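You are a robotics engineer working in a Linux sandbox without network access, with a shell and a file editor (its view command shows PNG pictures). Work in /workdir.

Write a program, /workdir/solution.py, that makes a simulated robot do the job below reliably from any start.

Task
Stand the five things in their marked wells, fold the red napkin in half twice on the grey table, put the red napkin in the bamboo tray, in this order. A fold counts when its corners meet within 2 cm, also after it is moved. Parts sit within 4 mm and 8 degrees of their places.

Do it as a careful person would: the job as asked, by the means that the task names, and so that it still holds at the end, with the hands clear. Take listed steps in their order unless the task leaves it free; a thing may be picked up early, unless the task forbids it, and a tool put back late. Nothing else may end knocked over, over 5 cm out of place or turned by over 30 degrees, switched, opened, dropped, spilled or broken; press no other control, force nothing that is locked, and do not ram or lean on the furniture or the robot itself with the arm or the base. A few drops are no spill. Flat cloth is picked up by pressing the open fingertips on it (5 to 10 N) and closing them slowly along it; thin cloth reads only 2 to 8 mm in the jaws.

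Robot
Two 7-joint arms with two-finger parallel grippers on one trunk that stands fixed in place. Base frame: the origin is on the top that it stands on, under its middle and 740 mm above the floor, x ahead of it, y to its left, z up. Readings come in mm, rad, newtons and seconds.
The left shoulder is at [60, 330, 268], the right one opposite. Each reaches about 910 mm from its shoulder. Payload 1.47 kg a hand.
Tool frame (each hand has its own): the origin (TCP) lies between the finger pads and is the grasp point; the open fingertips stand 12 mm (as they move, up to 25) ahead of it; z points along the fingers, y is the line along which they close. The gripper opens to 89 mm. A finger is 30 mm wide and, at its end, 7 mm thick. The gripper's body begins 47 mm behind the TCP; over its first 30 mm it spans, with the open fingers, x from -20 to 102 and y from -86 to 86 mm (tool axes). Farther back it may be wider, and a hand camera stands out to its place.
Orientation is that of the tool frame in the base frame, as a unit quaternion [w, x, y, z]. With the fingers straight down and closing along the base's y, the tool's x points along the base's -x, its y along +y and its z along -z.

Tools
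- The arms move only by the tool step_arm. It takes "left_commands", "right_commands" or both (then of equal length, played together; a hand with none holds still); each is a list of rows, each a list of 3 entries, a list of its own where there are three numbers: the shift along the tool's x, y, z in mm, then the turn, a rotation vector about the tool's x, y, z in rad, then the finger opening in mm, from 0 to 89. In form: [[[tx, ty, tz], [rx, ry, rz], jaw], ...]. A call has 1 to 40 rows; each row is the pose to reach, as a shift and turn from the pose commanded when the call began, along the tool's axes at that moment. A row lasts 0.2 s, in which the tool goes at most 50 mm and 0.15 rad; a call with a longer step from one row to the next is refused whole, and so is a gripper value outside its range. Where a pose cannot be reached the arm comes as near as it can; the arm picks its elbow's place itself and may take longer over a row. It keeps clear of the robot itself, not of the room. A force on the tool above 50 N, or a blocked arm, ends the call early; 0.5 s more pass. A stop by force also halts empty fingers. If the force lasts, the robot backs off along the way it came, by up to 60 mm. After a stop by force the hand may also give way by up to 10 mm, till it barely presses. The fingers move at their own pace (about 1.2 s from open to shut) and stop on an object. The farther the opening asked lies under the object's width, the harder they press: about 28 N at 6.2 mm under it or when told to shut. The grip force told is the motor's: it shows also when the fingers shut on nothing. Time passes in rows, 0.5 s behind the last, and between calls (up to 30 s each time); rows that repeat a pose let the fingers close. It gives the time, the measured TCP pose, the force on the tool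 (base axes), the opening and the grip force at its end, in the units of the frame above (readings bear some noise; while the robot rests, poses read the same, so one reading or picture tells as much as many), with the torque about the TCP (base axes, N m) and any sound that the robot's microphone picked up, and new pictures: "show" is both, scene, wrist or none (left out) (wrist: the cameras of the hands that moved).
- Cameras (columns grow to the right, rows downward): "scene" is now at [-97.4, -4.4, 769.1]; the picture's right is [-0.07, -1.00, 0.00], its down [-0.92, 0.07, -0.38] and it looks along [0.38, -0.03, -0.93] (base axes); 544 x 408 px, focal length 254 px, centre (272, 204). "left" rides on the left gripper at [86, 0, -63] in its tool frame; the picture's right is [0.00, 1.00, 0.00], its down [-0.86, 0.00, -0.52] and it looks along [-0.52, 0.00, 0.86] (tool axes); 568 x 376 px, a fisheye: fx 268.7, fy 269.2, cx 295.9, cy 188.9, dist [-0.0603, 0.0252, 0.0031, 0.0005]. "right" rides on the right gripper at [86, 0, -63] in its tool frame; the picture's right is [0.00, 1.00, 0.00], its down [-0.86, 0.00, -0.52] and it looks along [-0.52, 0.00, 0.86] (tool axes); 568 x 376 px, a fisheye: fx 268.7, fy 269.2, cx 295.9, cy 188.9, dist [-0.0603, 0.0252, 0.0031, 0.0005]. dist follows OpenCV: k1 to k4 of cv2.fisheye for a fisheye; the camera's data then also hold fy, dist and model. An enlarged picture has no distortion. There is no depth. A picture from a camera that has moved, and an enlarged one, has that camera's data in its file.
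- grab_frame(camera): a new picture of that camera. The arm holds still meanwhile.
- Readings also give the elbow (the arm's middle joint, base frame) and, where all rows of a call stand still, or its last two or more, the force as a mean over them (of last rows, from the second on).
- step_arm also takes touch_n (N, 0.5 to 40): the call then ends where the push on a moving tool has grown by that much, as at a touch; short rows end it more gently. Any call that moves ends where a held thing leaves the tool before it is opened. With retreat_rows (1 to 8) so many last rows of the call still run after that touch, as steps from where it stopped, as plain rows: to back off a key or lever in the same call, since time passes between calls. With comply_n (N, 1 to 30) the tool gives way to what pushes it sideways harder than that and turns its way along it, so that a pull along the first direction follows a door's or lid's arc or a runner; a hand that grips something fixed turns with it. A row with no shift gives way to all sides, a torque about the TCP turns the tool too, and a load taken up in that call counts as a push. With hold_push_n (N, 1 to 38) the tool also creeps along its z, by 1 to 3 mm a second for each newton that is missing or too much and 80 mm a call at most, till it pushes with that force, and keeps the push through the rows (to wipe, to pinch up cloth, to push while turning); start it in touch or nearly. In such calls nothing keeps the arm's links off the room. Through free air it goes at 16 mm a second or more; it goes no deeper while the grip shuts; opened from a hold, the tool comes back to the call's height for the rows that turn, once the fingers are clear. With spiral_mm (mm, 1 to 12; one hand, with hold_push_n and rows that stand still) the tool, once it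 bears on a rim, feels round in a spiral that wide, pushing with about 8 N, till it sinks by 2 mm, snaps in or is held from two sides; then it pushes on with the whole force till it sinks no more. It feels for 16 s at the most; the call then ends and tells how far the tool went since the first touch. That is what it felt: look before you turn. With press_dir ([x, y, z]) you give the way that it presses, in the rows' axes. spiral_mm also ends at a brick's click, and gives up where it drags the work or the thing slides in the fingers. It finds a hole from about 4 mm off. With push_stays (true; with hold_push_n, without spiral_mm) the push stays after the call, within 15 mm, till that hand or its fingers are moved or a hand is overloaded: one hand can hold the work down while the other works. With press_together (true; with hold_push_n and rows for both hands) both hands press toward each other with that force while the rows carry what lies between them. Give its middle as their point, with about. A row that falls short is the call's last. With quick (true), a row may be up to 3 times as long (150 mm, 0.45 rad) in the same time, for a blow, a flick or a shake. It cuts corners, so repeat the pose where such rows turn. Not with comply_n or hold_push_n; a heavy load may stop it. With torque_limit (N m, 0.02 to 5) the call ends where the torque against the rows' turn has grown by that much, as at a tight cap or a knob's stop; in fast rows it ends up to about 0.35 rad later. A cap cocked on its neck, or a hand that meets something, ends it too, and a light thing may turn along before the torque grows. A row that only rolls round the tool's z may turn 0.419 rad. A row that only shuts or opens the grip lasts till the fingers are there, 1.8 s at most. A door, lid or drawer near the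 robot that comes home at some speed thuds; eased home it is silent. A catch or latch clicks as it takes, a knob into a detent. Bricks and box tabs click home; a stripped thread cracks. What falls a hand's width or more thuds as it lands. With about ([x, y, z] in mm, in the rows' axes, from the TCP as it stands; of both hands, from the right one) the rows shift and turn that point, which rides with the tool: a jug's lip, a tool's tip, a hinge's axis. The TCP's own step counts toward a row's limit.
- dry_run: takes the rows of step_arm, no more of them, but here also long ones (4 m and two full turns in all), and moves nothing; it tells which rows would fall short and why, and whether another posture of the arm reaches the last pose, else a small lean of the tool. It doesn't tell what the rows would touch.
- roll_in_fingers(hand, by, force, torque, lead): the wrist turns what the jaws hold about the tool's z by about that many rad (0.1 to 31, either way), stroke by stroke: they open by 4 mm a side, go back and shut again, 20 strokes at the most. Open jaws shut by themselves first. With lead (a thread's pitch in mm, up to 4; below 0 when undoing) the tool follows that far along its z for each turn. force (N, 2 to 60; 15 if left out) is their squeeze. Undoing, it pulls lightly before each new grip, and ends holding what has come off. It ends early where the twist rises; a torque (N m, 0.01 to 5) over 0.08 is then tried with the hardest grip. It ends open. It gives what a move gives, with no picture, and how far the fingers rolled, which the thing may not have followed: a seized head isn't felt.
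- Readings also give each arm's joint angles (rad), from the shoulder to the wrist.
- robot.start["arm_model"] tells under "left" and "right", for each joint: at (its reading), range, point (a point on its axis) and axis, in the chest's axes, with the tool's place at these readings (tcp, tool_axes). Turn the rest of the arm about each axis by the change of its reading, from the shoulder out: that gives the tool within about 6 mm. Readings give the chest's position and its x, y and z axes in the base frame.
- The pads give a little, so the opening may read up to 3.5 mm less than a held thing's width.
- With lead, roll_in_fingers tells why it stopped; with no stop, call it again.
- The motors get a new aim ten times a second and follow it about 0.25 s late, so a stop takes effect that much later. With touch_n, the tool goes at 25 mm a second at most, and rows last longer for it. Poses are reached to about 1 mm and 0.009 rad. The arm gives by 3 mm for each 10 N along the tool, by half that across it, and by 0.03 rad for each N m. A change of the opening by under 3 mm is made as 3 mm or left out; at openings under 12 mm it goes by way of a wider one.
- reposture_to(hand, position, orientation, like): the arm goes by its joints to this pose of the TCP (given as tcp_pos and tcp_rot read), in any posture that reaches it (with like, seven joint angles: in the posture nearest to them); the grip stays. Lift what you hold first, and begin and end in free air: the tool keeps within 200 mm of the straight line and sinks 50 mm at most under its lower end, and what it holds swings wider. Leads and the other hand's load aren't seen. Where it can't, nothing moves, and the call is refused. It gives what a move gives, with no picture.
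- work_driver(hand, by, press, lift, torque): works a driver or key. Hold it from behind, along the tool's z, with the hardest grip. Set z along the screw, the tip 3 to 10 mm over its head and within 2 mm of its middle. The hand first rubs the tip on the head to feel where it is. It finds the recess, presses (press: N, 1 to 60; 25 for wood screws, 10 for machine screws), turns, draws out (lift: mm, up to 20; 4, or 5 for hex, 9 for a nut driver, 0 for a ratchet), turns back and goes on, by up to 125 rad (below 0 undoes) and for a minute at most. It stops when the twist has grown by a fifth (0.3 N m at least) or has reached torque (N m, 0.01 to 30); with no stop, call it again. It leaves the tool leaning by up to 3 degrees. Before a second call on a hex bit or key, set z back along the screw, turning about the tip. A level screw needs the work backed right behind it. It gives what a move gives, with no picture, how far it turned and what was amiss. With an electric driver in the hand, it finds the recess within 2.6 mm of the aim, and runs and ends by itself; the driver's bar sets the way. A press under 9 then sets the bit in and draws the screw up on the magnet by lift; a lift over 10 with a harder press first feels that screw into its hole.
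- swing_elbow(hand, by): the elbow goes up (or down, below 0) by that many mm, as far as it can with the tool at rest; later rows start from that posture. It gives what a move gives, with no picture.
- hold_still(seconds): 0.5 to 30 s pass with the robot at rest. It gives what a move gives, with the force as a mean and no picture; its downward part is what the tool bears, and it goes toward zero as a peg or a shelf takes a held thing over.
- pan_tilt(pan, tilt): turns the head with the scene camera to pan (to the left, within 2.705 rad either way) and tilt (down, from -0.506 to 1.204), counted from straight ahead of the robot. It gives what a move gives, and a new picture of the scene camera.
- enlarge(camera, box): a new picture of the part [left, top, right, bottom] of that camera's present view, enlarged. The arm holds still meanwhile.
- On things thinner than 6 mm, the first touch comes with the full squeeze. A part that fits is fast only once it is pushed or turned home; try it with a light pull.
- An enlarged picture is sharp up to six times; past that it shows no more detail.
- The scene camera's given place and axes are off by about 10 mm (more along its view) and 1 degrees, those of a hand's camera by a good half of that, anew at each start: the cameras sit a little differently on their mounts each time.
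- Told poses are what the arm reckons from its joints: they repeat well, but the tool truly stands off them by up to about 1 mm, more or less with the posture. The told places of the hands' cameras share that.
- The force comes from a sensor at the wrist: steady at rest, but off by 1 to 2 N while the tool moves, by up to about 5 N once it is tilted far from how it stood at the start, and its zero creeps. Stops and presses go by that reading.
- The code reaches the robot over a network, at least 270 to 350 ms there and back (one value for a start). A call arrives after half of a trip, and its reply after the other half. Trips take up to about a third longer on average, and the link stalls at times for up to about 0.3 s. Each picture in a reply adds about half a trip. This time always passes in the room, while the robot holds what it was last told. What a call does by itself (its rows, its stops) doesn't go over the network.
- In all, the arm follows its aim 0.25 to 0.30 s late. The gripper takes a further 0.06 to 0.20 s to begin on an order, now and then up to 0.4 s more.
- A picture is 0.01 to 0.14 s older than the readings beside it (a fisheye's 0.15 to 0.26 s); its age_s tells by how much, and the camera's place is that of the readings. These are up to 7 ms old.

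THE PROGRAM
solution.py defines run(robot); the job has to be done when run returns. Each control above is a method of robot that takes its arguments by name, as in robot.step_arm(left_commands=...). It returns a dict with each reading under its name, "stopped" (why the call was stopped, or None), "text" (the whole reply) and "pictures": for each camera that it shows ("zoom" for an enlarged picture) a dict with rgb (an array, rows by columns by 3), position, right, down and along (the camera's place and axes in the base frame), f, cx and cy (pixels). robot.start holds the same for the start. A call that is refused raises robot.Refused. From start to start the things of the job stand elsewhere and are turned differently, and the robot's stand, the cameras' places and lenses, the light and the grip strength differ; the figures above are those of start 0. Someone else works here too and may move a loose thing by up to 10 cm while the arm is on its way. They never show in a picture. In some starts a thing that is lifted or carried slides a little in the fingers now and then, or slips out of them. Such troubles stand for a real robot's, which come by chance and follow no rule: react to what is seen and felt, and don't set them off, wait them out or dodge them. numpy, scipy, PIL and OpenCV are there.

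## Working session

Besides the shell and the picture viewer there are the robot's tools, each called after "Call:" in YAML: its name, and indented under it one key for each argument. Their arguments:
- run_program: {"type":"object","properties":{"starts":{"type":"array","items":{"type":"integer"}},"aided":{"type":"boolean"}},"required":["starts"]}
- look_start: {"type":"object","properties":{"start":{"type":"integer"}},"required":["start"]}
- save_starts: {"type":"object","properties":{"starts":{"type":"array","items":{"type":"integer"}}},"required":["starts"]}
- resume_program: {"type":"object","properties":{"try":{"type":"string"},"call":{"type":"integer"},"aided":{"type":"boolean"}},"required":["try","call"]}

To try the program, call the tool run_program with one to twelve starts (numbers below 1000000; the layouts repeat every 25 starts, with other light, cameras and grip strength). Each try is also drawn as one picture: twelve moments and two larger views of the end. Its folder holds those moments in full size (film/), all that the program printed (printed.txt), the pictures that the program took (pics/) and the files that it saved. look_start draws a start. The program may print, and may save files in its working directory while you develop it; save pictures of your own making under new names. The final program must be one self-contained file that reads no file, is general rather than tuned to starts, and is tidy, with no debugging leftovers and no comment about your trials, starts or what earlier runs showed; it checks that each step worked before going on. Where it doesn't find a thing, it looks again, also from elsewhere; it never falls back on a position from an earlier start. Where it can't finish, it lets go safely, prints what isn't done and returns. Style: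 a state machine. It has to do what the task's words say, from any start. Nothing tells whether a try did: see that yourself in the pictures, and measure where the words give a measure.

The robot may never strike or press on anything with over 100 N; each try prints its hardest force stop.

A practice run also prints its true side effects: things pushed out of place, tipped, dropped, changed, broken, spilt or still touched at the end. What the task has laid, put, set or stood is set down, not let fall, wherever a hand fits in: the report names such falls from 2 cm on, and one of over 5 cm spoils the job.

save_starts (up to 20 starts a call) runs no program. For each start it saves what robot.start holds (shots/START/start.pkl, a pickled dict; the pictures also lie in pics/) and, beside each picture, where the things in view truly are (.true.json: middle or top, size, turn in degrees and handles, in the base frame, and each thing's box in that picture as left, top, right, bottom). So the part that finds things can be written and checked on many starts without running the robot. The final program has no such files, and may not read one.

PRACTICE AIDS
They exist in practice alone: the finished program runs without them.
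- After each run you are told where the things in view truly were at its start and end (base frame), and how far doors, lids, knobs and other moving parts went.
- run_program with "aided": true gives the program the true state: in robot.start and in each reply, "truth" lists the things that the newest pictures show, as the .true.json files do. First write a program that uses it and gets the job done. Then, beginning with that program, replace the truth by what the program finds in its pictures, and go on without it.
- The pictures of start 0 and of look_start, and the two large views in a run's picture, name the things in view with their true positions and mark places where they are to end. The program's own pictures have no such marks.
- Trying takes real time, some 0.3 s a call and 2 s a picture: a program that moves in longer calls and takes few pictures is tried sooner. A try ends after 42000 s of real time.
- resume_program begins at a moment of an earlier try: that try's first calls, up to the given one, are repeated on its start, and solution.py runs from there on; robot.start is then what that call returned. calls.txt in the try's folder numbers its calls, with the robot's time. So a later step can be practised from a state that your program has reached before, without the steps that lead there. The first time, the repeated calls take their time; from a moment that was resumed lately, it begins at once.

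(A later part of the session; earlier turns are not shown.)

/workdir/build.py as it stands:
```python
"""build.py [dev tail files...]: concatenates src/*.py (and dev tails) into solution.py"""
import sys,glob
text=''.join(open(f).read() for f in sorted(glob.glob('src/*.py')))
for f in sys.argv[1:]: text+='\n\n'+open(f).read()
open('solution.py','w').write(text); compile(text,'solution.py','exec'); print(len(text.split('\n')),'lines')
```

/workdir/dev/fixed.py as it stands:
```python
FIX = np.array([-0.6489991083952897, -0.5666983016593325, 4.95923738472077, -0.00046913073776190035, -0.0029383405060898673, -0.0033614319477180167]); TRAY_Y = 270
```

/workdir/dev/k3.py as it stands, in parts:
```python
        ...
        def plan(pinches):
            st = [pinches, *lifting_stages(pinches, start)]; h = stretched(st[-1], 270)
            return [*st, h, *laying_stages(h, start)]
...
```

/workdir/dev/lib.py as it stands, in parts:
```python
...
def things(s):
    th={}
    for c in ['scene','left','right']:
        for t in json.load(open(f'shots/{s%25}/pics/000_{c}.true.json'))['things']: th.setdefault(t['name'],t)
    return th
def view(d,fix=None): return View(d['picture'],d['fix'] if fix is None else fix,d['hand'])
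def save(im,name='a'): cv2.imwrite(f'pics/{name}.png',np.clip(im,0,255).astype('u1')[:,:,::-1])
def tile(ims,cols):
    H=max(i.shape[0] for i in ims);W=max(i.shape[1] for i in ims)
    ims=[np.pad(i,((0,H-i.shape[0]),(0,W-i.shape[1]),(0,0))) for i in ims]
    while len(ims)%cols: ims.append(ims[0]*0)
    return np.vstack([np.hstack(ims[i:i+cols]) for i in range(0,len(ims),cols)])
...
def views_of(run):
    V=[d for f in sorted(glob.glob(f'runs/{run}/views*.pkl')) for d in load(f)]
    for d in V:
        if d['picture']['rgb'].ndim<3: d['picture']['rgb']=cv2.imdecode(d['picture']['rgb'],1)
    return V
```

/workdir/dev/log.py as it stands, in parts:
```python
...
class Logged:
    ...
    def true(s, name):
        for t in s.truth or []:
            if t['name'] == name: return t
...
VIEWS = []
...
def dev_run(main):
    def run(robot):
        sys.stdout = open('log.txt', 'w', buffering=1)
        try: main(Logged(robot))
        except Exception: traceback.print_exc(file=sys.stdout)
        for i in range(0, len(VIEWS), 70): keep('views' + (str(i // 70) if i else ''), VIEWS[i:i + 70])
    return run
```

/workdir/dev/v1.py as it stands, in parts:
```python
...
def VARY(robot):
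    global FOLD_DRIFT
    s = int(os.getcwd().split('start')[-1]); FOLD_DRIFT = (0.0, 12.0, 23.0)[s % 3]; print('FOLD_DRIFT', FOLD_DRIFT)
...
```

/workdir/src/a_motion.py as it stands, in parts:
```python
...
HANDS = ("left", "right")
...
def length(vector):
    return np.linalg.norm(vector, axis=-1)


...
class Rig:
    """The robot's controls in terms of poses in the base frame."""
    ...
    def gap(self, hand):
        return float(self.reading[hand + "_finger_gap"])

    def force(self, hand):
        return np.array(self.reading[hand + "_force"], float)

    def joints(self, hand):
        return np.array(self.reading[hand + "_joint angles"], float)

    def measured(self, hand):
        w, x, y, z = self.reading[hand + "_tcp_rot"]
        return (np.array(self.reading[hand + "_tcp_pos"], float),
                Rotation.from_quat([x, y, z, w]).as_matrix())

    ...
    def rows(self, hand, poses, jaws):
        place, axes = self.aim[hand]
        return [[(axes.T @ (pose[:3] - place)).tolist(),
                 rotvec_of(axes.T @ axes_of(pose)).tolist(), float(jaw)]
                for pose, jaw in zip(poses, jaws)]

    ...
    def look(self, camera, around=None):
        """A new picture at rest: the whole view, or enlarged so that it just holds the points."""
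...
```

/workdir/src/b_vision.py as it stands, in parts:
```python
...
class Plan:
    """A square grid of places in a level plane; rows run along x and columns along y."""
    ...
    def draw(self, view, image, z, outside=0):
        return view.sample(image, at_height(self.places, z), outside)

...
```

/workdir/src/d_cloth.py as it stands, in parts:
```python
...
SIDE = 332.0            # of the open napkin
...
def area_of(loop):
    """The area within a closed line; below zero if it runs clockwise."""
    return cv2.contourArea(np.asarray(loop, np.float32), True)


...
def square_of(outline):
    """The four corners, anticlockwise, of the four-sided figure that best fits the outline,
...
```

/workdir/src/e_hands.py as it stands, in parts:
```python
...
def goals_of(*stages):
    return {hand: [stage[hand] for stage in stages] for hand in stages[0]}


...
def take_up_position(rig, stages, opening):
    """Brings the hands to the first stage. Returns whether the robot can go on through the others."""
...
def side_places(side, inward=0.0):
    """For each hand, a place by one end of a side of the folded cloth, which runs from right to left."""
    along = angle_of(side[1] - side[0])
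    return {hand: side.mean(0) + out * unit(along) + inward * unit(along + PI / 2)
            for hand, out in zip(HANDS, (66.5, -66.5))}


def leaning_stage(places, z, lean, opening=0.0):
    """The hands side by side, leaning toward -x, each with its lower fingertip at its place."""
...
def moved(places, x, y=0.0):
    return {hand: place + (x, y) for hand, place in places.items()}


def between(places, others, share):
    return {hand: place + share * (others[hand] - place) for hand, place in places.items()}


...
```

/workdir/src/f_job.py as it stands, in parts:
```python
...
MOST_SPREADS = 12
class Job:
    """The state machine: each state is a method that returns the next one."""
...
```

```bash
cd /workdir && for f in dev/log.py dev/fixed.py dev/trace.py dev/v1.py dev/sum.py dev/z.py dev/vw.py dev/pv.py dev/pv2.py dev/t22.py dev/lib.py; do echo "=== $f"; cat $f; done; ls runs | tail -20; du -sh runs; df -h /workdir | tail -1
```

```text
=== dev/log.py
import sys, pickle, time, traceback
np.set_printoptions(precision=2, suppress=True, linewidth=170)
class Logged:
    """dev wrapper: logs calls"""
    def __init__(s, robot):
        s.r = robot; s.start = robot.start; s.Refused = robot.Refused; s.n = 0; s.f = open('calls.log', 'w'); s.truth = robot.start.get('truth'); s.t0=time.time()
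        if len(s.start.get('pictures', {})) < 3:
            s.start = dict(s.start); s.start['pictures'] = dict(pickle.load(open('/workdir/shots/0/start.pkl', 'rb'))['pictures'], **s.start.get('pictures', {}))
    nap = None
    def __getattr__(s, name):
        def call(**kw):
            r = getattr(s.r, name)(**kw); s.n += 1
            if r.get('truth'): s.truth = r['truth']
            o = {k: (len(v) if k.endswith('commands') else v) for k, v in kw.items() if k not in ('like', 'orientation')}
            line = f"{s.n} {name} {o} real {time.time()-s.t0:.0f}"
            if 'right_tcp_pos' in r:
                hs = [h for h in HANDS if h + '_commands' in kw or kw.get('hand') == h]
                line += f" t={r['clock']} " + ' '.join(f"|{h[0]} {r[h+'_tcp_pos']} F{r[h+'_force']} gap {r[h+'_finger_gap']} gf {r[h+'_grip_force']}" for h in hs) + f" {r['stopped']}"
            keys = ('clock','left_','right_','chest','head','left joints','right joints','left elbow','right elbow')
            if name not in ('enlarge','grab_frame'):
                for l in r['text'].split('\n'):
                    if l and not l.startswith(keys) and 'every row is in reach' not in l: line += '\n      > ' + l[:330]
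            print(line, file=s.f, flush=True)
            return r
        return call
    def true(s, name):
        for t in s.truth or []:
            if t['name'] == name: return t
def keep(name, obj):
    pickle.dump(obj, open(name + '.pkl', 'wb'))
VIEWS = []
_look = Rig.look
def look_logged(self, camera, around=None):
    v = _look(self, camera, around)
    VIEWS.append(dict(picture=dict(v.picture, rgb=cv2.imencode('.png', np.asarray(v.picture['rgb'], np.uint8))[1]), hand=v.hand, fix=self.fix[camera].copy(), camera=camera, truth=self.robot.truth, n=self.robot.n, tag=getattr(self, 'tag', '')))
    return v
Rig.look = look_logged
def dev_run(main):
    def run(robot):
        sys.stdout = open('log.txt', 'w', buffering=1)
        try: main(Logged(robot))
        except Exception: traceback.print_exc(file=sys.stdout)
        for i in range(0, len(VIEWS), 70): keep('views' + (str(i // 70) if i else ''), VIEWS[i:i + 70])
    return run
=== dev/fixed.py
FIX = np.array([-0.6489991083952897, -0.5666983016593325, 4.95923738472077, -0.00046913073776190035, -0.0029383405060898673, -0.0033614319477180167]); TRAY_Y = 270
=== dev/trace.py
# dev: traces states and key functions
def _wrap_state(name):
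    f = getattr(Job, name)
    def g(self, *a):
        self.rig.tag = name; print('STATE', name, self.rig.reading['clock'], 'call', self.rig.robot.n)
        return f(self, *a)
    g.__name__ = name; setattr(Job, name, g)
for _n in 'recover locate_tray measure_wells survey_things pick carry place check_seat survey_napkin spread fold_once fold_again stow check_tray lay_down stand_up'.split():
    if hasattr(Job, _n): _wrap_state(_n)
def _corners(robot):
    t = robot.true('red napkin')
    return None if t is None else np.array(t['own_corners'])
_outl = Job.napkin_outlines
def _outl2(self, *a):
    o = _outl(self, *a); t = self.rig.robot.true('red napkin')
    if t:
        c = np.array(t['own_corners']); print('   TRUE', c.astype(int).tolist(), t['lies_open'], 'top', t['top_z'], 'max', length(c[:, None] - c).max().round())
    sq, stray = square_of(o[len(o) // 2]); print('   square', sq.round().astype(int).tolist(), 'sides', length(sq - np.roll(sq, 1, 0)).round(), 'stray', round(stray, 1))
    self.rig.robot.nap = t
    return o
Job.napkin_outlines = _outl2
_pinch = pinch_cloth
def pinch_cloth(rig, pinches, *a, **k):
    t = getattr(rig.robot, 'nap', None)
    if isinstance(t, dict):
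        c = np.array(t['own_corners'])
        print('   pinch', a, {h: (p[:2].round().tolist(), float(round(p[3], 1)), 'corner', int(length(c[:, :2] - p[:2]).argmin()), round(length(c[:, :2] - p[:2]).min())) for h, p in pinches.items()})
    try: _pinch(rig, pinches, *a, **k)
    finally: print('   pinched', [rig.gap(h) for h in pinches])
_feel = Rig.feel
def _feel2(self, goals, *a):
    r = _feel(self, goals, *a)
    print('   feel', r, [(self.measured(h)[0].round(1).tolist(), float(round(self.measured(h)[0][2] - goals[h][-1][2], 1)), self.force(h).tolist()) for h in goals]); return r
Rig.feel = _feel2
_tt = trace_top
def trace_top(view, kind, place, floor, *a):
    r = _tt(view, kind, place, floor, *a); print('   top', kind.label, floor, None if r is None else r - place); return r
def main(robot):
    job = Job(robot)
    if 'VARY' in globals(): VARY(robot)
    if robot.start['clock'] > 5:
        job.rig.fix['right'] = FIX; job.waiting = []; job.tray = np.array([300.5, TRAY_Y, 0.]); job.wells = {'x': 0}
        job.locate_tray = RESUME(job) if 'RESUME' in globals() else job.locate_tray
    job.run()
run = dev_run(main)
=== dev/v1.py
import os
def VARY(robot):
    global FOLD_DRIFT
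    s = int(os.getcwd().split('start')[-1]); FOLD_DRIFT = (0.0, 12.0, 23.0)[s % 3]; print('FOLD_DRIFT', FOLD_DRIFT)
_rec = Job.recover
def recover(self):
    held = self.held; lost = held and not self.still_held()
    nxt = _rec(self)
    if lost:
        self.rig.tag = 'lost'
        for pose in (*OVERVIEWS, *LOOKOUTS):
            self.rig.travel('right', pose, 89); self.rig.look('right')
        print('LOST', self.rig.robot.true(held.name))
        if self.rig.robot.true(held.name).get('tilt', 90) > 20: return None
    return nxt
Job.recover = recover
MOST_SPREADS = 6
=== dev/sum.py
import sys,re,glob,os
# compact trace: sum.py RUN [cloth]
for d in sorted(glob.glob(f'runs/{sys.argv[1]}*'),key=lambda d:int(d.split('start')[1])):
    out=[]
    for l in open(d+'/log.txt'):
        l=l.rstrip()
        m=re.match(r'STATE (\w+) ([\d.]+) call (\d+)',l)
        if m:
            if m[1] in('spread','fold_once','fold_again','stow','lay_down','stand_up'): out.append(f'{m[1].upper()}@{m[3]}')
            elif m[1]=='check_seat': out.append('+')
            last=m[3]
        elif l.startswith('Trouble'): out.append(f'[{l[9:60]}@{last}]')
        elif 'TRUE' in l: m=re.search(r'\]\] ([\d.]+) top [\d.]+ max ([\d.]+)',l); out.append(f'{m[1]}'+(f'/{m[2][:-2]}' if float(m[2])<60 else ''))
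        elif l.startswith('   pinch '): out.append(''.join(f'{h[0]}{c}' if int(x)<45 else f'{h[0]}x' for h,c,x in re.findall(r"'(left|right)': .*?'corner', (\d), (\d+)",l)))
        elif l.startswith('   pinched') and re.search(r'[\[ ]0\.[04]',l): out.append('miss')
        elif l.startswith(('Not done','The job','Traceback','LOST')): out.append(l[:70])
    short=[]
    for o in out:
        key=re.sub(r'@\d+','',o)
        if short and o[0]=='[' and key==re.sub(r'@\d+|\*+','',short[-1]): short[-1]+='*'
        else: short.append(o)
    print(os.path.basename(d)+':',' '.join(short).replace('+ +','++').replace('+ +','++'))
=== dev/z.py
HEADS = {'left': PI / 2, 'right': -PI / 2}
def at_tip(hand, x, y, z, lean, opening=0.0):
    """outer (+x) fingertip at x, y, z; the fingers lean toward -x"""
    pose = swung((x, y), z, HEADS[hand], (-lean, 0))
    return np.r_[pose[:3] - tip_of(opening) * axes_of(pose)[:, 2] - opening / 2 * np.array([np.cos(lean), 0, -np.sin(lean)]), pose[3:]]
def tips(ys, x, z, lean, opening=0.0): return {h: at_tip(h, x, y, z, lean, opening) for h, y in ys.items()}
def slide(rig, ys, x, by, force=4):
    poses = {h: pose_of((x, y), OVER_CLOTH, HEADS[h]) for h, y in ys.items()}
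    for h in HANDS[::-1]: rig.travel(h, hovering(poses[h]), 30)
    rig.move(goals_of({h: raised(p, 20) for h, p in poses.items()}, poses), 35, 30)
    rig.play({h: [shifted(rig.pose(h), (s * by, 0)) for s in np.r_[np.zeros(7), np.linspace(0, 1, 8), 1]] for h in HANDS}, hold_push_n=force)
    rig.move({h: [raised(rig.pose(h), 30), raised(rig.pose(h), 80)] for h in HANDS}); corners_now(rig, 'slid')
def jaw_view(rig, hand, tag):
    rig.tag = tag; v = rig.robot.enlarge(camera=hand, box=[150, 110, 440, 310])['pictures']['zoom']
    VIEWS.append(dict(picture=dict(v, rgb=cv2.imencode('.png', np.asarray(v['rgb'], np.uint8))[1]), n=rig.robot.n, tag=rig.tag))
def face_grip(rig, ys, end, edge=495, lean=0.5, opening=70, depth=25, shots=True, top=5):
    rig.move(goals_of(tips(ys, end + 16, 50, lean, opening), tips(ys, end + 16, -depth, lean, opening)), 30, opening)
    x1 = max(edge + 6, end - (depth - 3) * np.tan(lean))
    rig.move(goals_of(tips(ys, x1, -depth, lean, opening)), 15)
    if shots: jaw_view(rig, list(ys)[0], 'under')
    s = np.linspace(0, 1, 11)[1:]
    ops = opening * (1 - s)
    stages = [tips(ys, x1 + (edge + 2 - x1) * t ** 2, -depth + (depth + top) * t, lean, o) for t, o in zip(s, ops)]
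    for a, b in ((0, 5), (5, 10)) if shots else ((0, 10),):
        print('   stop', rig.play(goals_of(*stages[a:b]), dict.fromkeys(ys, ops[a:b])))
        if shots and a == 0: jaw_view(rig, list(ys)[0], 'half')
    rig.set_jaws(list(ys), 0)
    print('   gripped', [(rig.gap(h), rig.reading[h + '_grip_force'], rig.force(h)) for h in ys])
    if shots:
        for h in ys: jaw_view(rig, h, 'shut ' + h)
    corners_now(rig, 'gripped')
def reverse(rig, ys, edge=495, over=25, bite=25):
    L = SIDE - bite
    carry_cloth(rig, [tips(ys, x, z, l) for x, z, l in ((edge - 8, 60, 0.45), (edge - 70, 190, 0.2), (edge - 110, L + 25, 0), (edge + 25, L + 25, -0.2), (edge + 25, L - 55, -0.2))], 35)
    corners_now(rig, 'hanging')
    run = L - over
    carry_cloth(rig, [tips(ys, edge - a, z, l) for a, z, l in ((50, run - 60, -0.2), (150, run - 160, -0.2), (run - 22, 35, -0.2))], 30)
    rig.tag = 'reversed'; rig.look('left'); return corners_now(rig, 'reversed')
def page(rig, ys, to, top=115, lean=0.5, low=9):
    a = rig.pose('left')[0]
    path = [tips(ys, a + s * (to - a), z, l) for s, z, l in ((0.1, 0.65 * top, -0.1), (0.28, 0.92 * top, 0.05), (0.5, top, 0.4 * lean), (0.72, 0.85 * top, 0.7 * lean), (0.9, 0.48 * top, lean), (1, low, lean))]
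    carry_cloth(rig, path[:4], 25); rig.tag = 'turning'; rig.look('left'); corners_now(rig, 'turning')
    carry_cloth(rig, path[4:], 20); jaw_view(rig, 'left', 'down'); corners_now(rig, 'down')
def let_go(rig, ys, x, z=9, lean=0.5, opening=50, out=40, sink=12):
    s = np.linspace(0, 1, 9)[1:]
    rig.play(goals_of(*[tips(ys, x + out * t, z - sink * t, lean, opening * t) for t in s]), dict.fromkeys(ys, opening * s))
    jaw_view(rig, list(ys)[0], 'open'); corners_now(rig, 'open')
    rig.move(goals_of(tips(ys, x + out + 10, z + 10, lean, opening), tips(ys, x + out, 90, lean, opening)), 25)
    for h in ys: rig.tag = 'laid ' + h; rig.look(h)
    return corners_now(rig, 'LAID')
def to_tray(rig, ys, x=400, ty=270, lean=0.4, swing=0.2, L=146, drag=25, low=19):
    mid = np.mean(list(ys.values())); goal = ty - 33 - mid
    def stage(x, dy, z, l, opening=0.0):
        out = tips({h: y + dy for h, y in ys.items()}, x, z, l, opening)
        p = out['right']; tip = p[:3] + FINGERTIP * axes_of(p)[:, 2]; p = p - [0, 0, 0, 0, swing * dy / goal, 0]
        out['right'] = np.r_[tip - FINGERTIP * axes_of(p)[:, 2], p[3:]]; return out
    x0 = x - L - drag + 20
    carry_cloth(rig, [stage(487, 0, 50, 0.45), stage(450, 0, 130, lean), stage(410, 0, L + 45, lean), stage(330, goal / 2, L + 50, lean), stage(x0, goal, L + 45, lean)], 35)
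    rig.tag = 'over tray'; rig.look('left'); corners_now(rig, 'over tray')
    carry_cloth(rig, [stage(x0, goal, L + 12, lean), stage(x0 + 45, goal, L - 20, lean), stage(x - 35, goal, 50, lean), stage(x, goal, low, lean)], 25)
    jaw_view(rig, 'left', 'in tray'); corners_now(rig, 'in tray')
    s = np.linspace(0, 1, 7)[1:]
    rig.play(goals_of(*[stage(x + 28 * t, goal, low, lean, 30 * t) for t in s]), dict.fromkeys(ys, 30 * s)); jaw_view(rig, 'left', 'open'); corners_now(rig, 'open')
    rig.move(goals_of(stage(x + 36, goal, 35, lean, 30), stage(x + 20, goal, 130, lean / 2, 30)), 25)
    rig.tag = 'stowed'; rig.look('left'); corners_now(rig, 'STOWED')
=== dev/vw.py
"""vw.py RUN[:tagfilter] ... : tiles saved views"""
import sys
exec(open('dev/lib.py').read())
ims=[]; cols=4; W=320
for a in sys.argv[1:]:
    if a.startswith("w="): W=int(a[2:])
for a in sys.argv[1:]:
    if a.startswith('cols='): cols=int(a[5:]); continue
    if a.startswith('w='): W=int(a[2:]); continue
    run,*f=a.split(':')
    for d in views_of(run):
        if f and not any(x==d['tag'] or x==str(d['n']) for x in f): continue
        im=np.ascontiguousarray(d['picture']['rgb']).astype('u1'); im=cv2.resize(im,(W,int(im.shape[0]*W/im.shape[1])),interpolation=cv2.INTER_AREA)
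        im=(255*(im/255.)**0.7).astype('u1')
        cv2.putText(im,f"{run.replace('_start',' s')} {d['n']} {d['tag']}",(3,12),0,0.4,(255,255,0),1); ims.append(im)
save(tile(ims,cols))
=== dev/pv.py
# pv.py RUN_startS:from-to ... : plan pictures of the middle lookout in napkin surveys
exec(open('dev/lib.py').read())
P=Plan((110,-340),(520,130),2.1)
def draw(d,label):
    v=view(d); im=np.ascontiguousarray(np.clip(P.draw(v,v.rgb,1.0)[::-1,::-1]*1.25,0,255))
    px=lambda p:tuple(int(a) for a in (np.array(im.shape[1::-1])-1-P.pixel_of(p[:2])))
    t=[t for t in d['truth'] or [] if t['name']=='red napkin']
    for i,c in enumerate(t[0]['own_corners'] if t else []):
        cv2.circle(im,px(np.array(c)),2,(0,255,0),-1); cv2.putText(im,str(i),px(np.array(c)+[-6*i+8,-5,0]),0,0.35,(0,255,0),1)
    cv2.putText(im,label,(2,12),0,0.4,(255,255,0),1); return im
if __name__=='__main__':
    ims=[]
    for a in sys.argv[1:]:
        run,_,r=a.partition(':'); lo,hi=map(int,r.split('-')) if r else (0,9999); last=None
        for d in views_of(run):
            if d['tag']=='survey_napkin' and lo<=d['n']<=hi and length(d['hand'][0]-LOOKOUTS[1][:3])<9:
                c=str([t['own_corners'] for t in d['truth'] or [] if t['name']=='red napkin'])
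                if last is None or d['n']-last>9: ims.append(draw(d,f"{run[-2:]} {d['n']}"))
                last=d['n']
    save(tile(ims,8))
=== dev/pv2.py
import sys
sys.argv, args = sys.argv[:1], sys.argv[1:]
src=open("dev/pv.py").read().split("if __name__")[0].replace('Plan((110,-340),(520,130),2.1)','Plan(*eval(__import__("os").environ.get("PLAN","((110,-310),(530,130),1.15)")))'); exec(src)
ims=[]
for a in args:
    run,_,r=a.partition(':'); ks=[int(k) for k in r.split(',')]; last=None; k=0
    for d in views_of(run):
        if d['tag']=='survey_napkin' and length(d['hand'][0]-LOOKOUTS[1][:3])<9:
            if last is None or d['n']-last>9:
                if k in ks: ims.append(draw(d,f"{run[-2:]} {d['n']}"))
                k+=1
            last=d['n']
save(tile(ims,4))
=== dev/t22.py
# offline: which spread is planned for each surveyed state
exec(open('dev/lib.py').read())
class Fake:
    start=S0; Refused=RuntimeError
ims=[]; P=Plan((110,-330),(530,130),1.6)
for d in load(sys.argv[1]):
    if not eval(sys.argv[2]): continue
    s=int(d['run'].split('start')[1]); job=Job(Fake()); job.front=495.; job.tray=np.array([300.5,things(s)['bamboo tray']['centre'][1] if 'bamboo tray' in things(s) else 270,0.])
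    a,o,b=d['outlines']; job.outline=o; job.tips=tips_of(o,(a,b)); job.areas=[area_of(o)]; t0=time.time()
    if lies_open(o): plan=next((w for e in middle_lines(o,job.tips) for w in job.safe_ways(halvings(e,job.free_limit()-205))),None); what='fold'
    else: plan=next(job.ways_to_spread(),None); what='one' if plan and len(plan.pinches)==1 else 'fine' if plan and plan.draw else 'rough'
    v=view(d['view']); im=np.ascontiguousarray(np.clip(P.draw(v,v.rgb,1.0)[::-1,::-1]*1.25,0,255)); px=lambda p:tuple(int(a) for a in (np.array(im.shape[1::-1])-1-P.pixel_of(p[:2])))
    if plan:
        for h,p in plan.pinches.items():
            for sg in (-1,1):
                c=p[:2]+sg*25*unit(p[3]+PI/2); cv2.line(im,px(c-15*unit(p[3])),px(c+15*unit(p[3])),(0,255,255) if h=='left' else (0,0,255),2)
        print(d['run'][-2:],d['k'],what,'end',plan.course.end,'apart',round(plan.apart),round(plan.widest),f'{time.time()-t0:.1f}s')
    for c in d['true']: cv2.circle(im,px(c),2,(0,255,0),-1)
    cv2.putText(im,f"{d['run'][-2:]} {d['k']} {what}",(2,12),0,0.4,(255,255,0),1); ims.append(im)
save(tile(ims,5))
=== dev/lib.py
import pickle,json,time,glob,sys
for f in sorted(glob.glob('src/*.py')): exec(open(f).read())
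np.set_printoptions(precision=2, suppress=True, linewidth=170)
def load(p): return pickle.load(open(p,'rb'))
def things(s):
    th={}
    for c in ['scene','left','right']:
        for t in json.load(open(f'shots/{s%25}/pics/000_{c}.true.json'))['things']: th.setdefault(t['name'],t)
    return th
def view(d,fix=None): return View(d['picture'],d['fix'] if fix is None else fix,d['hand'])
def save(im,name='a'): cv2.imwrite(f'pics/{name}.png',np.clip(im,0,255).astype('u1')[:,:,::-1])
def tile(ims,cols):
    H=max(i.shape[0] for i in ims);W=max(i.shape[1] for i in ims)
    ims=[np.pad(i,((0,H-i.shape[0]),(0,W-i.shape[1]),(0,0))) for i in ims]
    while len(ims)%cols: ims.append(ims[0]*0)
    return np.vstack([np.hstack(ims[i:i+cols]) for i in range(0,len(ims),cols)])
S0=load('shots/0/start.pkl'); ARMS={h:Arm(S0['arm_model'][h],np.array(S0['chest position'])) for h in HANDS}

def views_of(run):
    V=[d for f in sorted(glob.glob(f'runs/{run}/views*.pkl')) for d in load(f)]
    for d in V:
        if d['picture']['rgb'].ndim<3: d['picture']['rgb']=cv2.imdecode(d['picture']['rgb'],1)
    return V
041_start11
041_start13
041_start14
041_start17
041_start19
041_start20
041_start3
041_start4
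041_start9
042_start0
043_start0
044_start0
045_start0
046_start0
047_start0
048_start0
049_start0
050_start0
051_start0
052_start0
1.1G	runs
/dev/vda        252G  2.6G   79G   4% /
```

```bash
cd /workdir && cat > dev/trace.py <<'EOF'
# dev: traces states and key functions
def _wrap_state(name):
    f = getattr(Job, name)
    def g(self, *a):
        self.rig.tag = name; print('STATE', name, self.rig.reading['clock'], 'call', self.rig.robot.n)
        return f(self, *a)
    g.__name__ = name; setattr(Job, name, g)
for _n in 'recover locate_tray measure_wells survey_things pick carry place check_seat feel_table_edge survey_napkin spread fold_once slide_out fold_again stow check_tray lay_down stand_up take_back flick'.split():
    if hasattr(Job, _n): _wrap_state(_n)
_outl = Job.napkin_outlines
def _outl2(self, *a):
    o = _outl(self, *a); t = self.rig.robot.true('red napkin')
    if t:
        c = np.array(t['own_corners']); print('   TRUE', c.astype(int).tolist(), t['lies_open'], 'top', t['top_z'], 'max', length(c[:, None] - c).max().round())
    sq, stray = square_of(o[len(o) // 2]); print('   square', sq.round().astype(int).tolist(), 'sides', length(sq - np.roll(sq, 1, 0)).round(), 'stray', round(stray, 1), 'area', round(area_of(o[len(o) // 2]) / SIDE ** 2, 2), 'front', self.front)
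    self.rig.robot.nap = t
    return o
Job.napkin_outlines = _outl2
_hold = take_hold
def take_hold(rig, plan):
    t = getattr(rig.robot, 'nap', None); pinches = plan.pinches
    c = np.array(t['own_corners']) if isinstance(t, dict) else np.zeros((1, 3))
    print('   pinch', 'fine' if plan.draw else 'rough', {h: (p[:2].round().tolist(), float(round(p[3], 1)), 'corner', int(length(c[:, :2] - p[:2]).argmin()), round(length(c[:, :2] - p[:2]).min())) for h, p in pinches.items()})
    try: _hold(rig, plan)
    finally: print('   pinched', [rig.gap(h) for h in pinches])
_scoop = scoop_up
def scoop_up(rig, *a):
    try: return _scoop(rig, *a)
    finally: print('   scooped', [rig.gap(h) for h in HANDS])
_feel = Rig.feel
def _feel2(self, goals, *a):
    r = _feel(self, goals, *a)
    print('   feel', r, [(self.measured(h)[0].round(1).tolist(), float(round(self.measured(h)[0][2] - goals[h][-1][2], 1)), self.force(h).tolist()) for h in goals]); return r
Rig.feel = _feel2
_tt = trace_top
def trace_top(view, kind, place, floor, *a):
    r = _tt(view, kind, place, floor, *a); print('   top', kind.label, floor, None if r is None else r - place); return r
def main(robot):
    job = Job(robot)
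    if 'VARY' in globals(): VARY(robot)
    if robot.start['clock'] > 5:
        job.rig.fix['right'] = FIX; job.waiting = []; job.tray = np.array([300.5, TRAY_Y, 0.]); job.wells = {'x': 0}
        job.locate_tray = RESUME(job) if 'RESUME' in globals() else job.locate_tray
    job.run()
run = dev_run(main)
EOF
cat > dev/spy.py <<'EOF'
# dev: extra pictures around the face grip and the releases
def snap(rig, tag, hands=('left',), jaw=True):
    old = getattr(rig, 'tag', '')
    for hand in hands:
        rig.tag = tag
        if jaw:
            r = rig.robot.enlarge(camera=hand, box=[110, 90, 480, 340]); v = r['pictures']['zoom']
            VIEWS.append(dict(picture=dict(v, rgb=cv2.imencode('.png', np.asarray(v['rgb'], np.uint8))[1]), n=rig.robot.n, tag=tag))
        else: rig.look(hand)
    rig.tag = old; t = rig.robot.true('red napkin')
    if t: c = np.array(t['own_corners']); print('   SNAP', tag, c.astype(int).tolist(), 'max', length(c[:, None] - c).max().round(), [rig.gap(h) for h in HANDS])
_scoop2 = scoop_up
def scoop_up(rig, *a):
    try: return _scoop2(rig, *a)
    finally: snap(rig, 'scooped', HANDS)
_letgo = let_go
def let_go(rig, *a):
    snap(rig, 'down'); _letgo(rig, *a); snap(rig, 'laid', jaw=False)
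EOF
cat > dev/x.py <<'EOF'
MOST_TROUBLES = 1; MOST_SPREADS = 0
def RESUME(job):
    job.folds = 1
    return job.feel_table_edge
EOF
python3 build.py dev/log.py dev/fixed.py dev/trace.py dev/spy.py dev/x.py
```

```text
1817 lines
```

Call:
resume_program:
  try: "041_start0"
  call: 180
  aided: true

```text
start 0: the program ran to its end; ended at 474 s after 40 calls; force stops 0; side effects: none; picture: runs/053_start0/film.png
truly, at the start (base frame, mm): salt shaker middle [89.0, -233.0, 32.0], turned -155.0 degrees; pepper shaker middle [356.0, -372.0, 32.0], turned -31.0 degrees; oil cruet middle [430.0, -299.0, 38.0], turned -31.0 degrees; toothpick case middle [225.0, -190.0, 36.0], turned 85.0 degrees; water cup middle [337.0, -213.0, 36.0], turned -119.0 degrees; red napkin middle [321.0, -45.0, 18.0], its own corners [[302.0, -93.0, 1.0], [224.0, -34.0, 17.0], [289.0, 75.0, 1.0], [430.0, -140.0, 3.0]], 32% lying open; grey table top [153.0, -15.0, 0.0], turned -90.0 degrees; taste tray top [341.0, 270.0, 5.0], turned 90.0 degrees; hand grip middle [285.0, -560.0, 6.0], turned 90.0 degrees; bamboo tray middle [301.0, 270.0, 10.0], turned 90.0 degrees; seed catcher middle [285.0, -655.0, 10.0], turned 90.0 degrees; cap nut middle [195.0, -555.0, 9.0], turned -90.0 degrees
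truly, at the end (base frame, mm): salt shaker middle [188.0, 169.0, 37.0], turned 92.0 degrees; pepper shaker middle [188.0, 215.0, 37.0], turned 9.0 degrees; oil cruet middle [188.0, 264.0, 43.0], turned -28.0 degrees; toothpick case middle [187.0, 308.0, 41.0], turned 60.0 degrees; water cup middle [188.0, 359.0, 41.0], turned -111.0 degrees; red napkin middle [324.0, -36.0, 8.0], its own corners [[351.0, 105.0, 6.0], [287.0, -35.0, 1.0], [266.0, -40.0, 1.0], [323.0, 105.0, 13.0]], 27% lying open; grey table top [153.0, -15.0, 0.0], turned -90.0 degrees; taste tray top [340.0, 270.0, 5.0], turned 90.0 degrees; bamboo tray middle [300.0, 270.0, 10.0], turned 90.0 degrees
truly, parts that move: red mailer left inner wall turns from 90 (shut) to 0 (open) degrees: 0 at the start, 0 to 0 on the way, 0 at the end; red mailer left wall top turns from 90 (shut) to 0 (open) degrees: 0 at the start, 0 to 0 on the way, 0 at the end; red mailer left outer wall turns from 90 (shut) to 0 (open) degrees: -0 at the start, -0 to -0 on the way, -0 at the end; red mailer left front ear turns from 90 (shut) to 0 (open) degrees: -0 at the start, -0 to -0 on the way, -0 at the end; red mailer left back ear turns from 90 (shut) to 0 (open) degrees: 0 at the start, 0 to 0 on the way, 0 at the end; red mailer front wall turns from 90 (shut) to 0 (open) degrees: 0 at the start, 0 to 0 on the way, 0 at the end
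```

```bash
cd /workdir && cat runs/053_start0/log.txt && cut -c1-260 runs/053_start0/calls.log | tail -45
```

```text
STATE feel_table_edge 366.8 call 0
   feel False [([540.0, -201.0, 13.5], 0.0, [-0.1, -0.1, 0.0])]
   feel True [([515.6, -201.2, 13.9], 0.4, [0.8, 0.2, -0.4])]
STATE survey_napkin 382.1 call 6
   TRUE [[487, 58, 1], [153, 59, 1], [149, 59, 9], [480, 59, 2]] 0.49 top 10.0 max 338.0
   square [[148, 59], [152, -107], [485, -103], [485, 62]] sides [337. 167. 333. 165.] stray 3.9 area 0.5 front 500.6
STATE slide_out 389.8 call 10
STATE survey_napkin 413.9 call 19
   TRUE [[522, 59, -10], [191, 65, 1], [187, 65, 9], [519, 59, 0]] 0.51 top 9.0 max 336.0
   square [[184, -103], [520, -104], [520, 61], [187, 62]] sides [165. 336. 165. 333.] stray 3.0 area 0.5 front 500.6
STATE fold_again 429.3 call 24
   scooped [2.4, 2.0]
   SNAP scooped [[506, 64, 14], [189, 65, 1], [184, 65, 9], [505, 62, 13]] max 322.0 [2.4, 2.0]
Trouble: a hand fell short of its goal
STATE recover 458.0 call 35
STATE lay_down 458.0 call 35
   feel False [([305.7, 85.5, 41.2], -0.3, [0.0, -1.4, 0.3]), ([310.9, -46.3, 43.3], 1.8, [-0.4, 0.0, 3.9])]
Not done: the napkin is not folded twice; the napkin is not in the tray.
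1 step_arm {'right_commands': 20} real 21 t=372.0 |r [528.4, -184.9, 190.1] F[0.0, 0.3, 0.0] gap 0.0 gf 22.8 None
2 step_arm {'right_commands': 3} real 29 t=373.4 |r [540.9, -200.2, 170.1] F[0.0, 0.2, -0.1] gap 0.0 gf 22.6 None
3 step_arm {'right_commands': 3} real 34 t=374.9 |r [540.3, -200.8, 58.6] F[0.1, 0.3, 0.2] gap 0.0 gf 23.0 None
4 step_arm {'right_commands': 9, 'touch_n': 3} real 45 t=377.6 |r [540.0, -201.0, 13.5] F[-0.1, -0.1, 0.0] gap 0.0 gf 22.6 None
5 step_arm {'right_commands': 28, 'touch_n': 2} real 57 t=380.1 |r [515.6, -201.2, 13.9] F[0.8, 0.2, -0.4] gap 0.0 gf 22.5 stopped in row 8 (right hand): the force on the tool changed by as much as was asked; the commanded pose now lies on the row's line, as f
      > stopped in row 8 (right hand): the force on the tool changed by as much as was asked; the commanded pose now lies on the row's line, as far along as the tool got
6 step_arm {'right_commands': 5} real 66 t=382.1 |r [516.3, -201.1, 169.8] F[-0.2, 0.3, -0.3] gap 0.0 gf 22.3 None
7 step_arm {'right_commands': 20} real 84 t=387.0 |r [459.7, -95.2, 300.4] F[0.0, 0.2, 0.2] gap 88.8 gf 0.1 None
8 step_arm {'right_commands': 3} real 91 t=388.5 |r [451.9, -79.4, 320.1] F[0.0, 0.5, -0.3] gap 88.8 gf 0.1 None
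9 hold_still {'seconds': 0.5} real 96 t=389.8  None
10 grab_frame {'camera': 'right'} real 98
11 reposture_to {'hand': 'right', 'position': [435.40176057084375, -87.03533021840423, 164.3455254202368]} real 123 t=397.1 |r [434.9, -86.5, 163.9] F[0.1, 0.1, 0.2] gap 88.8 gf 0.2 None
12 step_arm {'right_commands': 1} real 130 t=398.9 |r [435.2, -86.6, 164.2] F[0.0, 0.1, 0.2] gap 30.0 gf 0.1 None
13 step_arm {'left_commands': 20} real 147 t=403.8 |l [434.6, 45.0, 164.8] F[0.7, -0.9, 0.0] gap 30.0 gf 0.0 None
14 dry_run {'left_commands': 3, 'right_commands': 3} real 149
15 hold_still {'seconds': 0.5} real 152 t=405.5  None
16 grab_frame {'camera': 'right'} real 156
17 step_arm {'left_commands': 4, 'right_commands': 4} real 164 t=407.8 |l [435.7, 45.5, 39.5] F[0.2, -0.8, 0.6] gap 30.0 gf 0.0 |r [435.0, -86.8, 39.1] F[-0.2, -0.1, -0.2] gap 30.0 gf 0.0 None
18 step_arm {'left_commands': 16, 'right_commands': 16, 'hold_push_n': 4} real 216 t=411.9 |l [473.6, 44.9, 27.0] F[-0.5, -0.6, 4.3] gap 30.0 gf 0.1 |r [473.6, -86.2, 27.0] F[-0.9, 0.4, 4.3] gap 30.0 gf 0.2 None
19 step_arm {'left_commands': 5, 'right_commands': 5} real 239 t=413.9 |l [473.2, 46.0, 169.9] F[0.0, -0.5, 0.1] gap 30.0 gf 0.1 |r [473.4, -87.0, 170.1] F[-0.3, 0.5, -0.1] gap 30.0 gf 0.1 None
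20 reposture_to {'hand': 'left', 'position': [363.05478743882554, 640.2329727699246, 263.7077728463204]} real 252 t=419.7 |l [363.3, 640.0, 263.4] F[0.4, -0.7, -0.3] gap 30.0 gf 0.0 None
21 reposture_to {'hand': 'right', 'position': [449.99302516246723, -80.02760265397671, 319.98247904797387]} real 275 t=426.1 |r [449.9, -79.3, 320.2] F[0.2, 0.3, -0.1] gap 30.0 gf 0.0 None
22 step_arm {'right_commands': 1} real 282 t=427.9 |r [449.9, -79.4, 319.8] F[0.1, 0.2, 0.0] gap 88.8 gf 0.0 None
23 hold_still {'seconds': 0.5} real 286 t=429.3  None
24 grab_frame {'camera': 'right'} real 289
25 reposture_to {'hand': 'right', 'position': [507.44624720948417, -89.73667553776971, 157.57403440663182]} real 320 t=436.1 |r [507.8, -89.0, 157.5] F[0.1, 0.3, -0.1] gap 88.8 gf 0.0 None
26 step_arm {'right_commands': 1} real 325 t=437.6 |r [507.7, -89.1, 157.5] F[0.3, 0.2, 0.0] gap 71.6 gf 0.1 None
27 step_arm {'left_commands': 21} real 346 t=442.6 |l [507.0, 48.2, 156.2] F[0.2, -0.1, 0.0] gap 72.4 gf 0.0 None
28 dry_run {'left_commands': 2, 'right_commands': 2} real 348
29 hold_still {'seconds': 0.5} real 353 t=444.3  None
30 grab_frame {'camera': 'right'} real 357
31 step_arm {'left_commands': 11, 'right_commands': 11} real 378 t=448.1 |l [484.3, 47.4, 4.9] F[0.6, -0.3, 3.1] gap 73.2 gf 0.8 |r [484.5, -87.9, 5.6] F[-0.1, 0.0, -0.2] gap 71.6 gf 0.0 None
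32 step_arm {'left_commands': 16, 'right_commands': 16} real 444 t=452.2 |l [512.2, 46.3, 29.7] F[-1.1, -0.6, 3.0] gap 2.4 gf 11.3 |r [513.1, -88.0, 27.9] F[0.0, 0.2, 0.9] gap 2.0 gf 27.8 None
33 enlarge {'camera': 'left', 'box': [110, 90, 480, 340]} real 453
34 enlarge {'camera': 'right', 'box': [110, 90, 480, 340]} real 466
35 step_arm {'left_commands': 19, 'right_commands': 19} real 566 t=458.0 |l [199.7, 46.3, 37.9] F[0.8, -1.5, -0.1] gap 2.4 gf 11.4 |r [202.6, -86.2, 45.2] F[0.0, 0.0, 0.0] gap 2.0 gf 28.4 None
      > right hand out of reach, approached as far as the arm can: row 19 (row 19: the arm would meet the robot's body; short by 9.0 mm and 0.0 rad)
36 step_arm {'left_commands': 24, 'right_commands': 24} real 674 t=464.4 |l [305.7, 85.9, 104.3] F[0.0, -1.4, -0.3] gap 2.4 gf 10.8 |r [309.7, -47.0, 103.5] F[0.1, -0.2, 0.0] gap 2.0 gf 28.5 None
37 step_arm {'left_commands': 13, 'right_commands': 13, 'touch_n': 5} real 736 t=467.9 |l [305.7, 85.5, 41.2] F[0.0, -1.4, 0.3] gap 2.4 gf 10.3 |r [310.9, -46.3, 43.3] F[-0.4, 0.0, 3.9] gap 2.0 gf 27.8 None
38 step_arm {'left_commands': 1} real 772 t=470.4 |l [306.1, 86.4, 41.5] F[0.3, -1.5, 0.0] gap 30.4 gf 0.1 None
39 step_arm {'right_commands': 1} real 796 t=472.0 |r [310.0, -47.1, 41.3] F[0.0, -0.1, -0.1] gap 30.0 gf 0.0 None
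40 step_arm {'left_commands': 6, 'right_commands': 6} real 817 t=474.1 |l [305.7, 86.4, 170.1] F[0.1, -0.9, 0.0] gap 30.4 gf 0.1 |r [310.0, -47.5, 170.8] F[0.2, 0.2, -0.4] gap 30.0 gf 0.1 None
```

View /workdir/runs/053_start0/film.png

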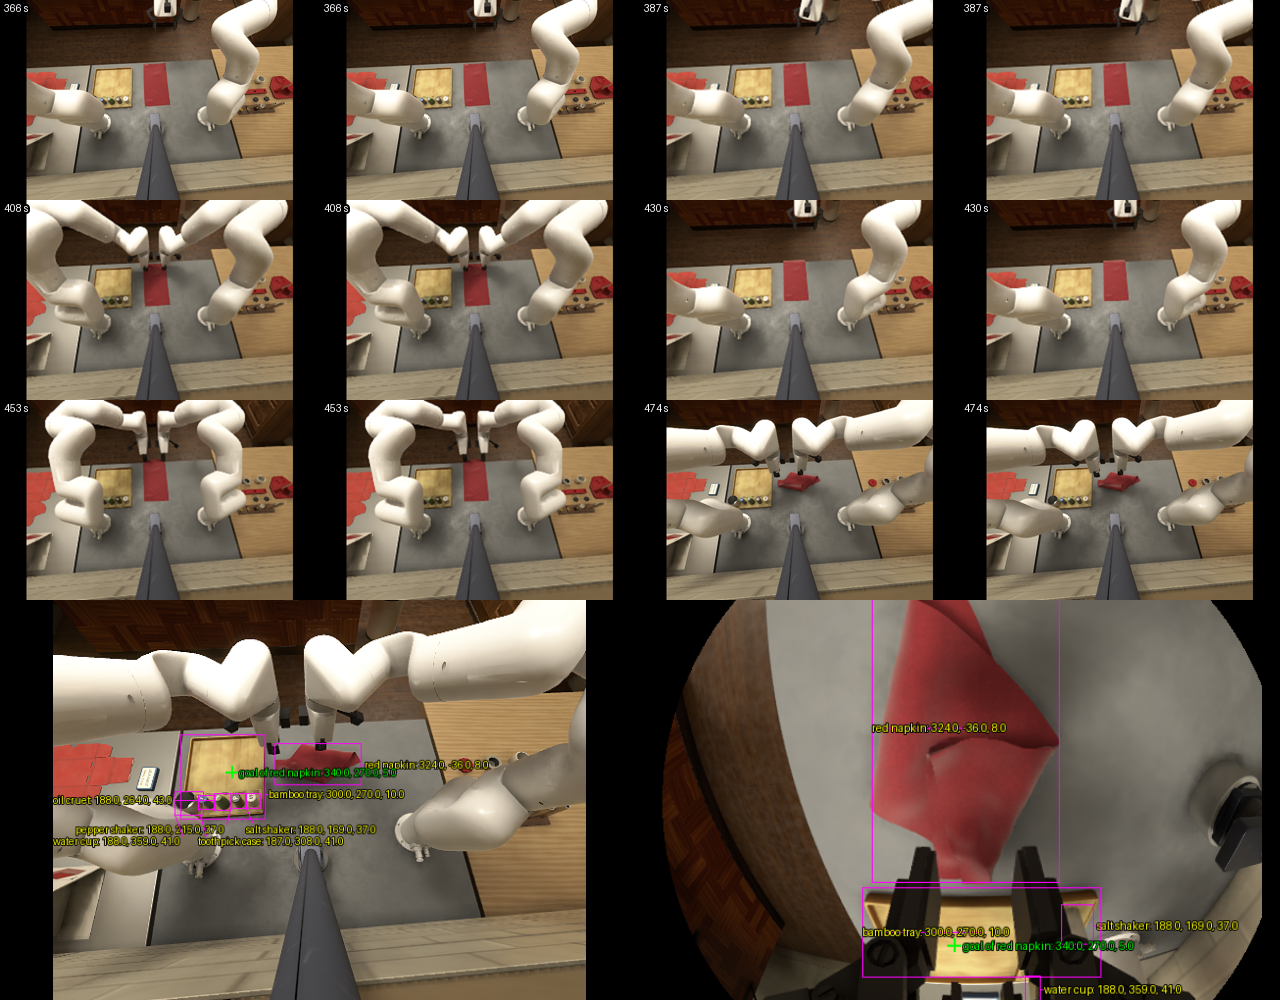

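```bash
cd /workdir && cat > dev/x.py <<'EOF'
import re
def main(robot):
    rig = Rig(robot)
    for ymid in (-22, -36, -55, 0):
        side = np.array([[518, ymid - 83.], [518, ymid + 83.]]); ends = side_places(side)
        stages = [leaning_stage(moved(ends, 16), z, EDGE_LEAN, EDGE_OPENING) for z in (130, -25)]
        print('pos', take_up_position(rig, stages, 0), [rig.joints(h) for h in HANDS])
        for x in (204, 230):
            for lean in (0.35, 0.25, 0.15, 0.0):
                start = moved(ends, -18); end = moved(ends, x - 518)
                st = [leaning_stage(between(start, end, s), z, l) for s, z, l in ((0.06, 48, 0.4), (0.2, 95, 0.25), (0.42, 120, 0.05), (0.68, 108, -0.57 * lean), (0.88, 60, -lean), (1, 16, -lean))]
                st += [leaning_stage(moved(end, -28), 16, -lean - 1e-3, 34), leaning_stage(moved(end, -33), 34, -lean - 1e-3, 34), leaning_stage(moved(end, -28), 110, -lean - 1e-3, 34)]
                g = goals_of(*st)
                t = robot.dry_run(**{h + '_commands': rig.rows(h, p, [0] * len(p)) for h, p in g.items()})['text']
                print(ymid, x, lean, t[:420].replace('\n', ' | '))
run = dev_run(main)
EOF
python3 build.py dev/log.py dev/x.py
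python3 - <<'EOF'
exec(open('/workdir/dev/lib.py').read())
print({k:v for k,v in things(0)['grey table'].items()})
V=views_of('053_start0'); ims=[]
for d in V:
    if d['tag'] in('survey_napkin',):
        v=view(d); P=Plan((440,-260),(560,140),0.5); im=np.ascontiguousarray(P.draw(v,v.rgb,0.)[::-1,::-1]*1.3)
        for x in (495,500.6):
            r=int(im.shape[0]-1-(x-440)/0.5); im[r,::12]=(0,255,0)
        ims.append(im)
save(tile(ims,1))
EOF
```

```text
1759 lines
{'name': 'grey table', 'top': [153.0, -15.0, 0.0], 'size': [900.0, 684.0], 'yaw': -90.0}
```

Call:
run_program:
  starts: [0]

```text
start 0: the program ran to its end; ended at 62 s after 49 calls; force stops 0; side effects: none; picture: runs/054_start0/film.png
truly, at the start (base frame, mm): salt shaker middle [89.0, -233.0, 32.0], turned -155.0 degrees; pepper shaker middle [356.0, -372.0, 32.0], turned -31.0 degrees; oil cruet middle [430.0, -299.0, 38.0], turned -31.0 degrees; toothpick case middle [225.0, -190.0, 36.0], turned 85.0 degrees; water cup middle [337.0, -213.0, 36.0], turned -119.0 degrees; red napkin middle [321.0, -45.0, 18.0], its own corners [[302.0, -93.0, 1.0], [224.0, -34.0, 17.0], [289.0, 75.0, 1.0], [430.0, -140.0, 3.0]], 32% lying open; grey table top [153.0, -15.0, 0.0], turned -90.0 degrees; taste tray top [341.0, 270.0, 5.0], turned 90.0 degrees; hand grip middle [285.0, -560.0, 6.0], turned 90.0 degrees; bamboo tray middle [301.0, 270.0, 10.0], turned 90.0 degrees; seed catcher middle [285.0, -655.0, 10.0], turned 90.0 degrees; cap nut middle [195.0, -555.0, 9.0], turned -90.0 degrees
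truly, at the end (base frame, mm): salt shaker middle [89.0, -233.0, 32.0], turned -155.0 degrees; pepper shaker middle [356.0, -372.0, 32.0], turned -31.0 degrees; oil cruet middle [430.0, -299.0, 38.0], turned -31.0 degrees; toothpick case middle [225.0, -190.0, 36.0], turned 85.0 degrees; water cup middle [337.0, -213.0, 36.0], turned -119.0 degrees; red napkin middle [321.0, -45.0, 18.0], its own corners [[302.0, -93.0, 1.0], [224.0, -34.0, 17.0], [289.0, 75.0, 1.0], [430.0, -140.0, 3.0]], 32% lying open; grey table top [153.0, -15.0, 0.0], turned -90.0 degrees; taste tray top [341.0, 270.0, 5.0], turned 90.0 degrees; bamboo tray middle [301.0, 270.0, 10.0], turned 90.0 degrees
truly, parts that move: red mailer left inner wall turns from 90 (shut) to 0 (open) degrees: 0 at the start, 0 to 0 on the way, 0 at the end; red mailer left front ear turns from 90 (shut) to 0 (open) degrees: -0 at the start, -0 to -0 on the way, -0 at the end; red mailer left lid wing turns from 90 (shut) to 0 (open) degrees: 0 at the start, 0 to 0 on the way, 0 at the end; red mailer back wall turns from 90 (shut) to 0 (open) degrees: -0 at the start, -0 to -0 on the way, -0 at the end; red mailer lid turns from 90 (shut) to 0 (open) degrees: -0 at the start, -0 to -0 on the way, -0 at the end; red mailer tuck flap turns from 90 (shut) to 0 (open) degrees: -0 at the start, -0 to -0 on the way, -0 at the end
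```

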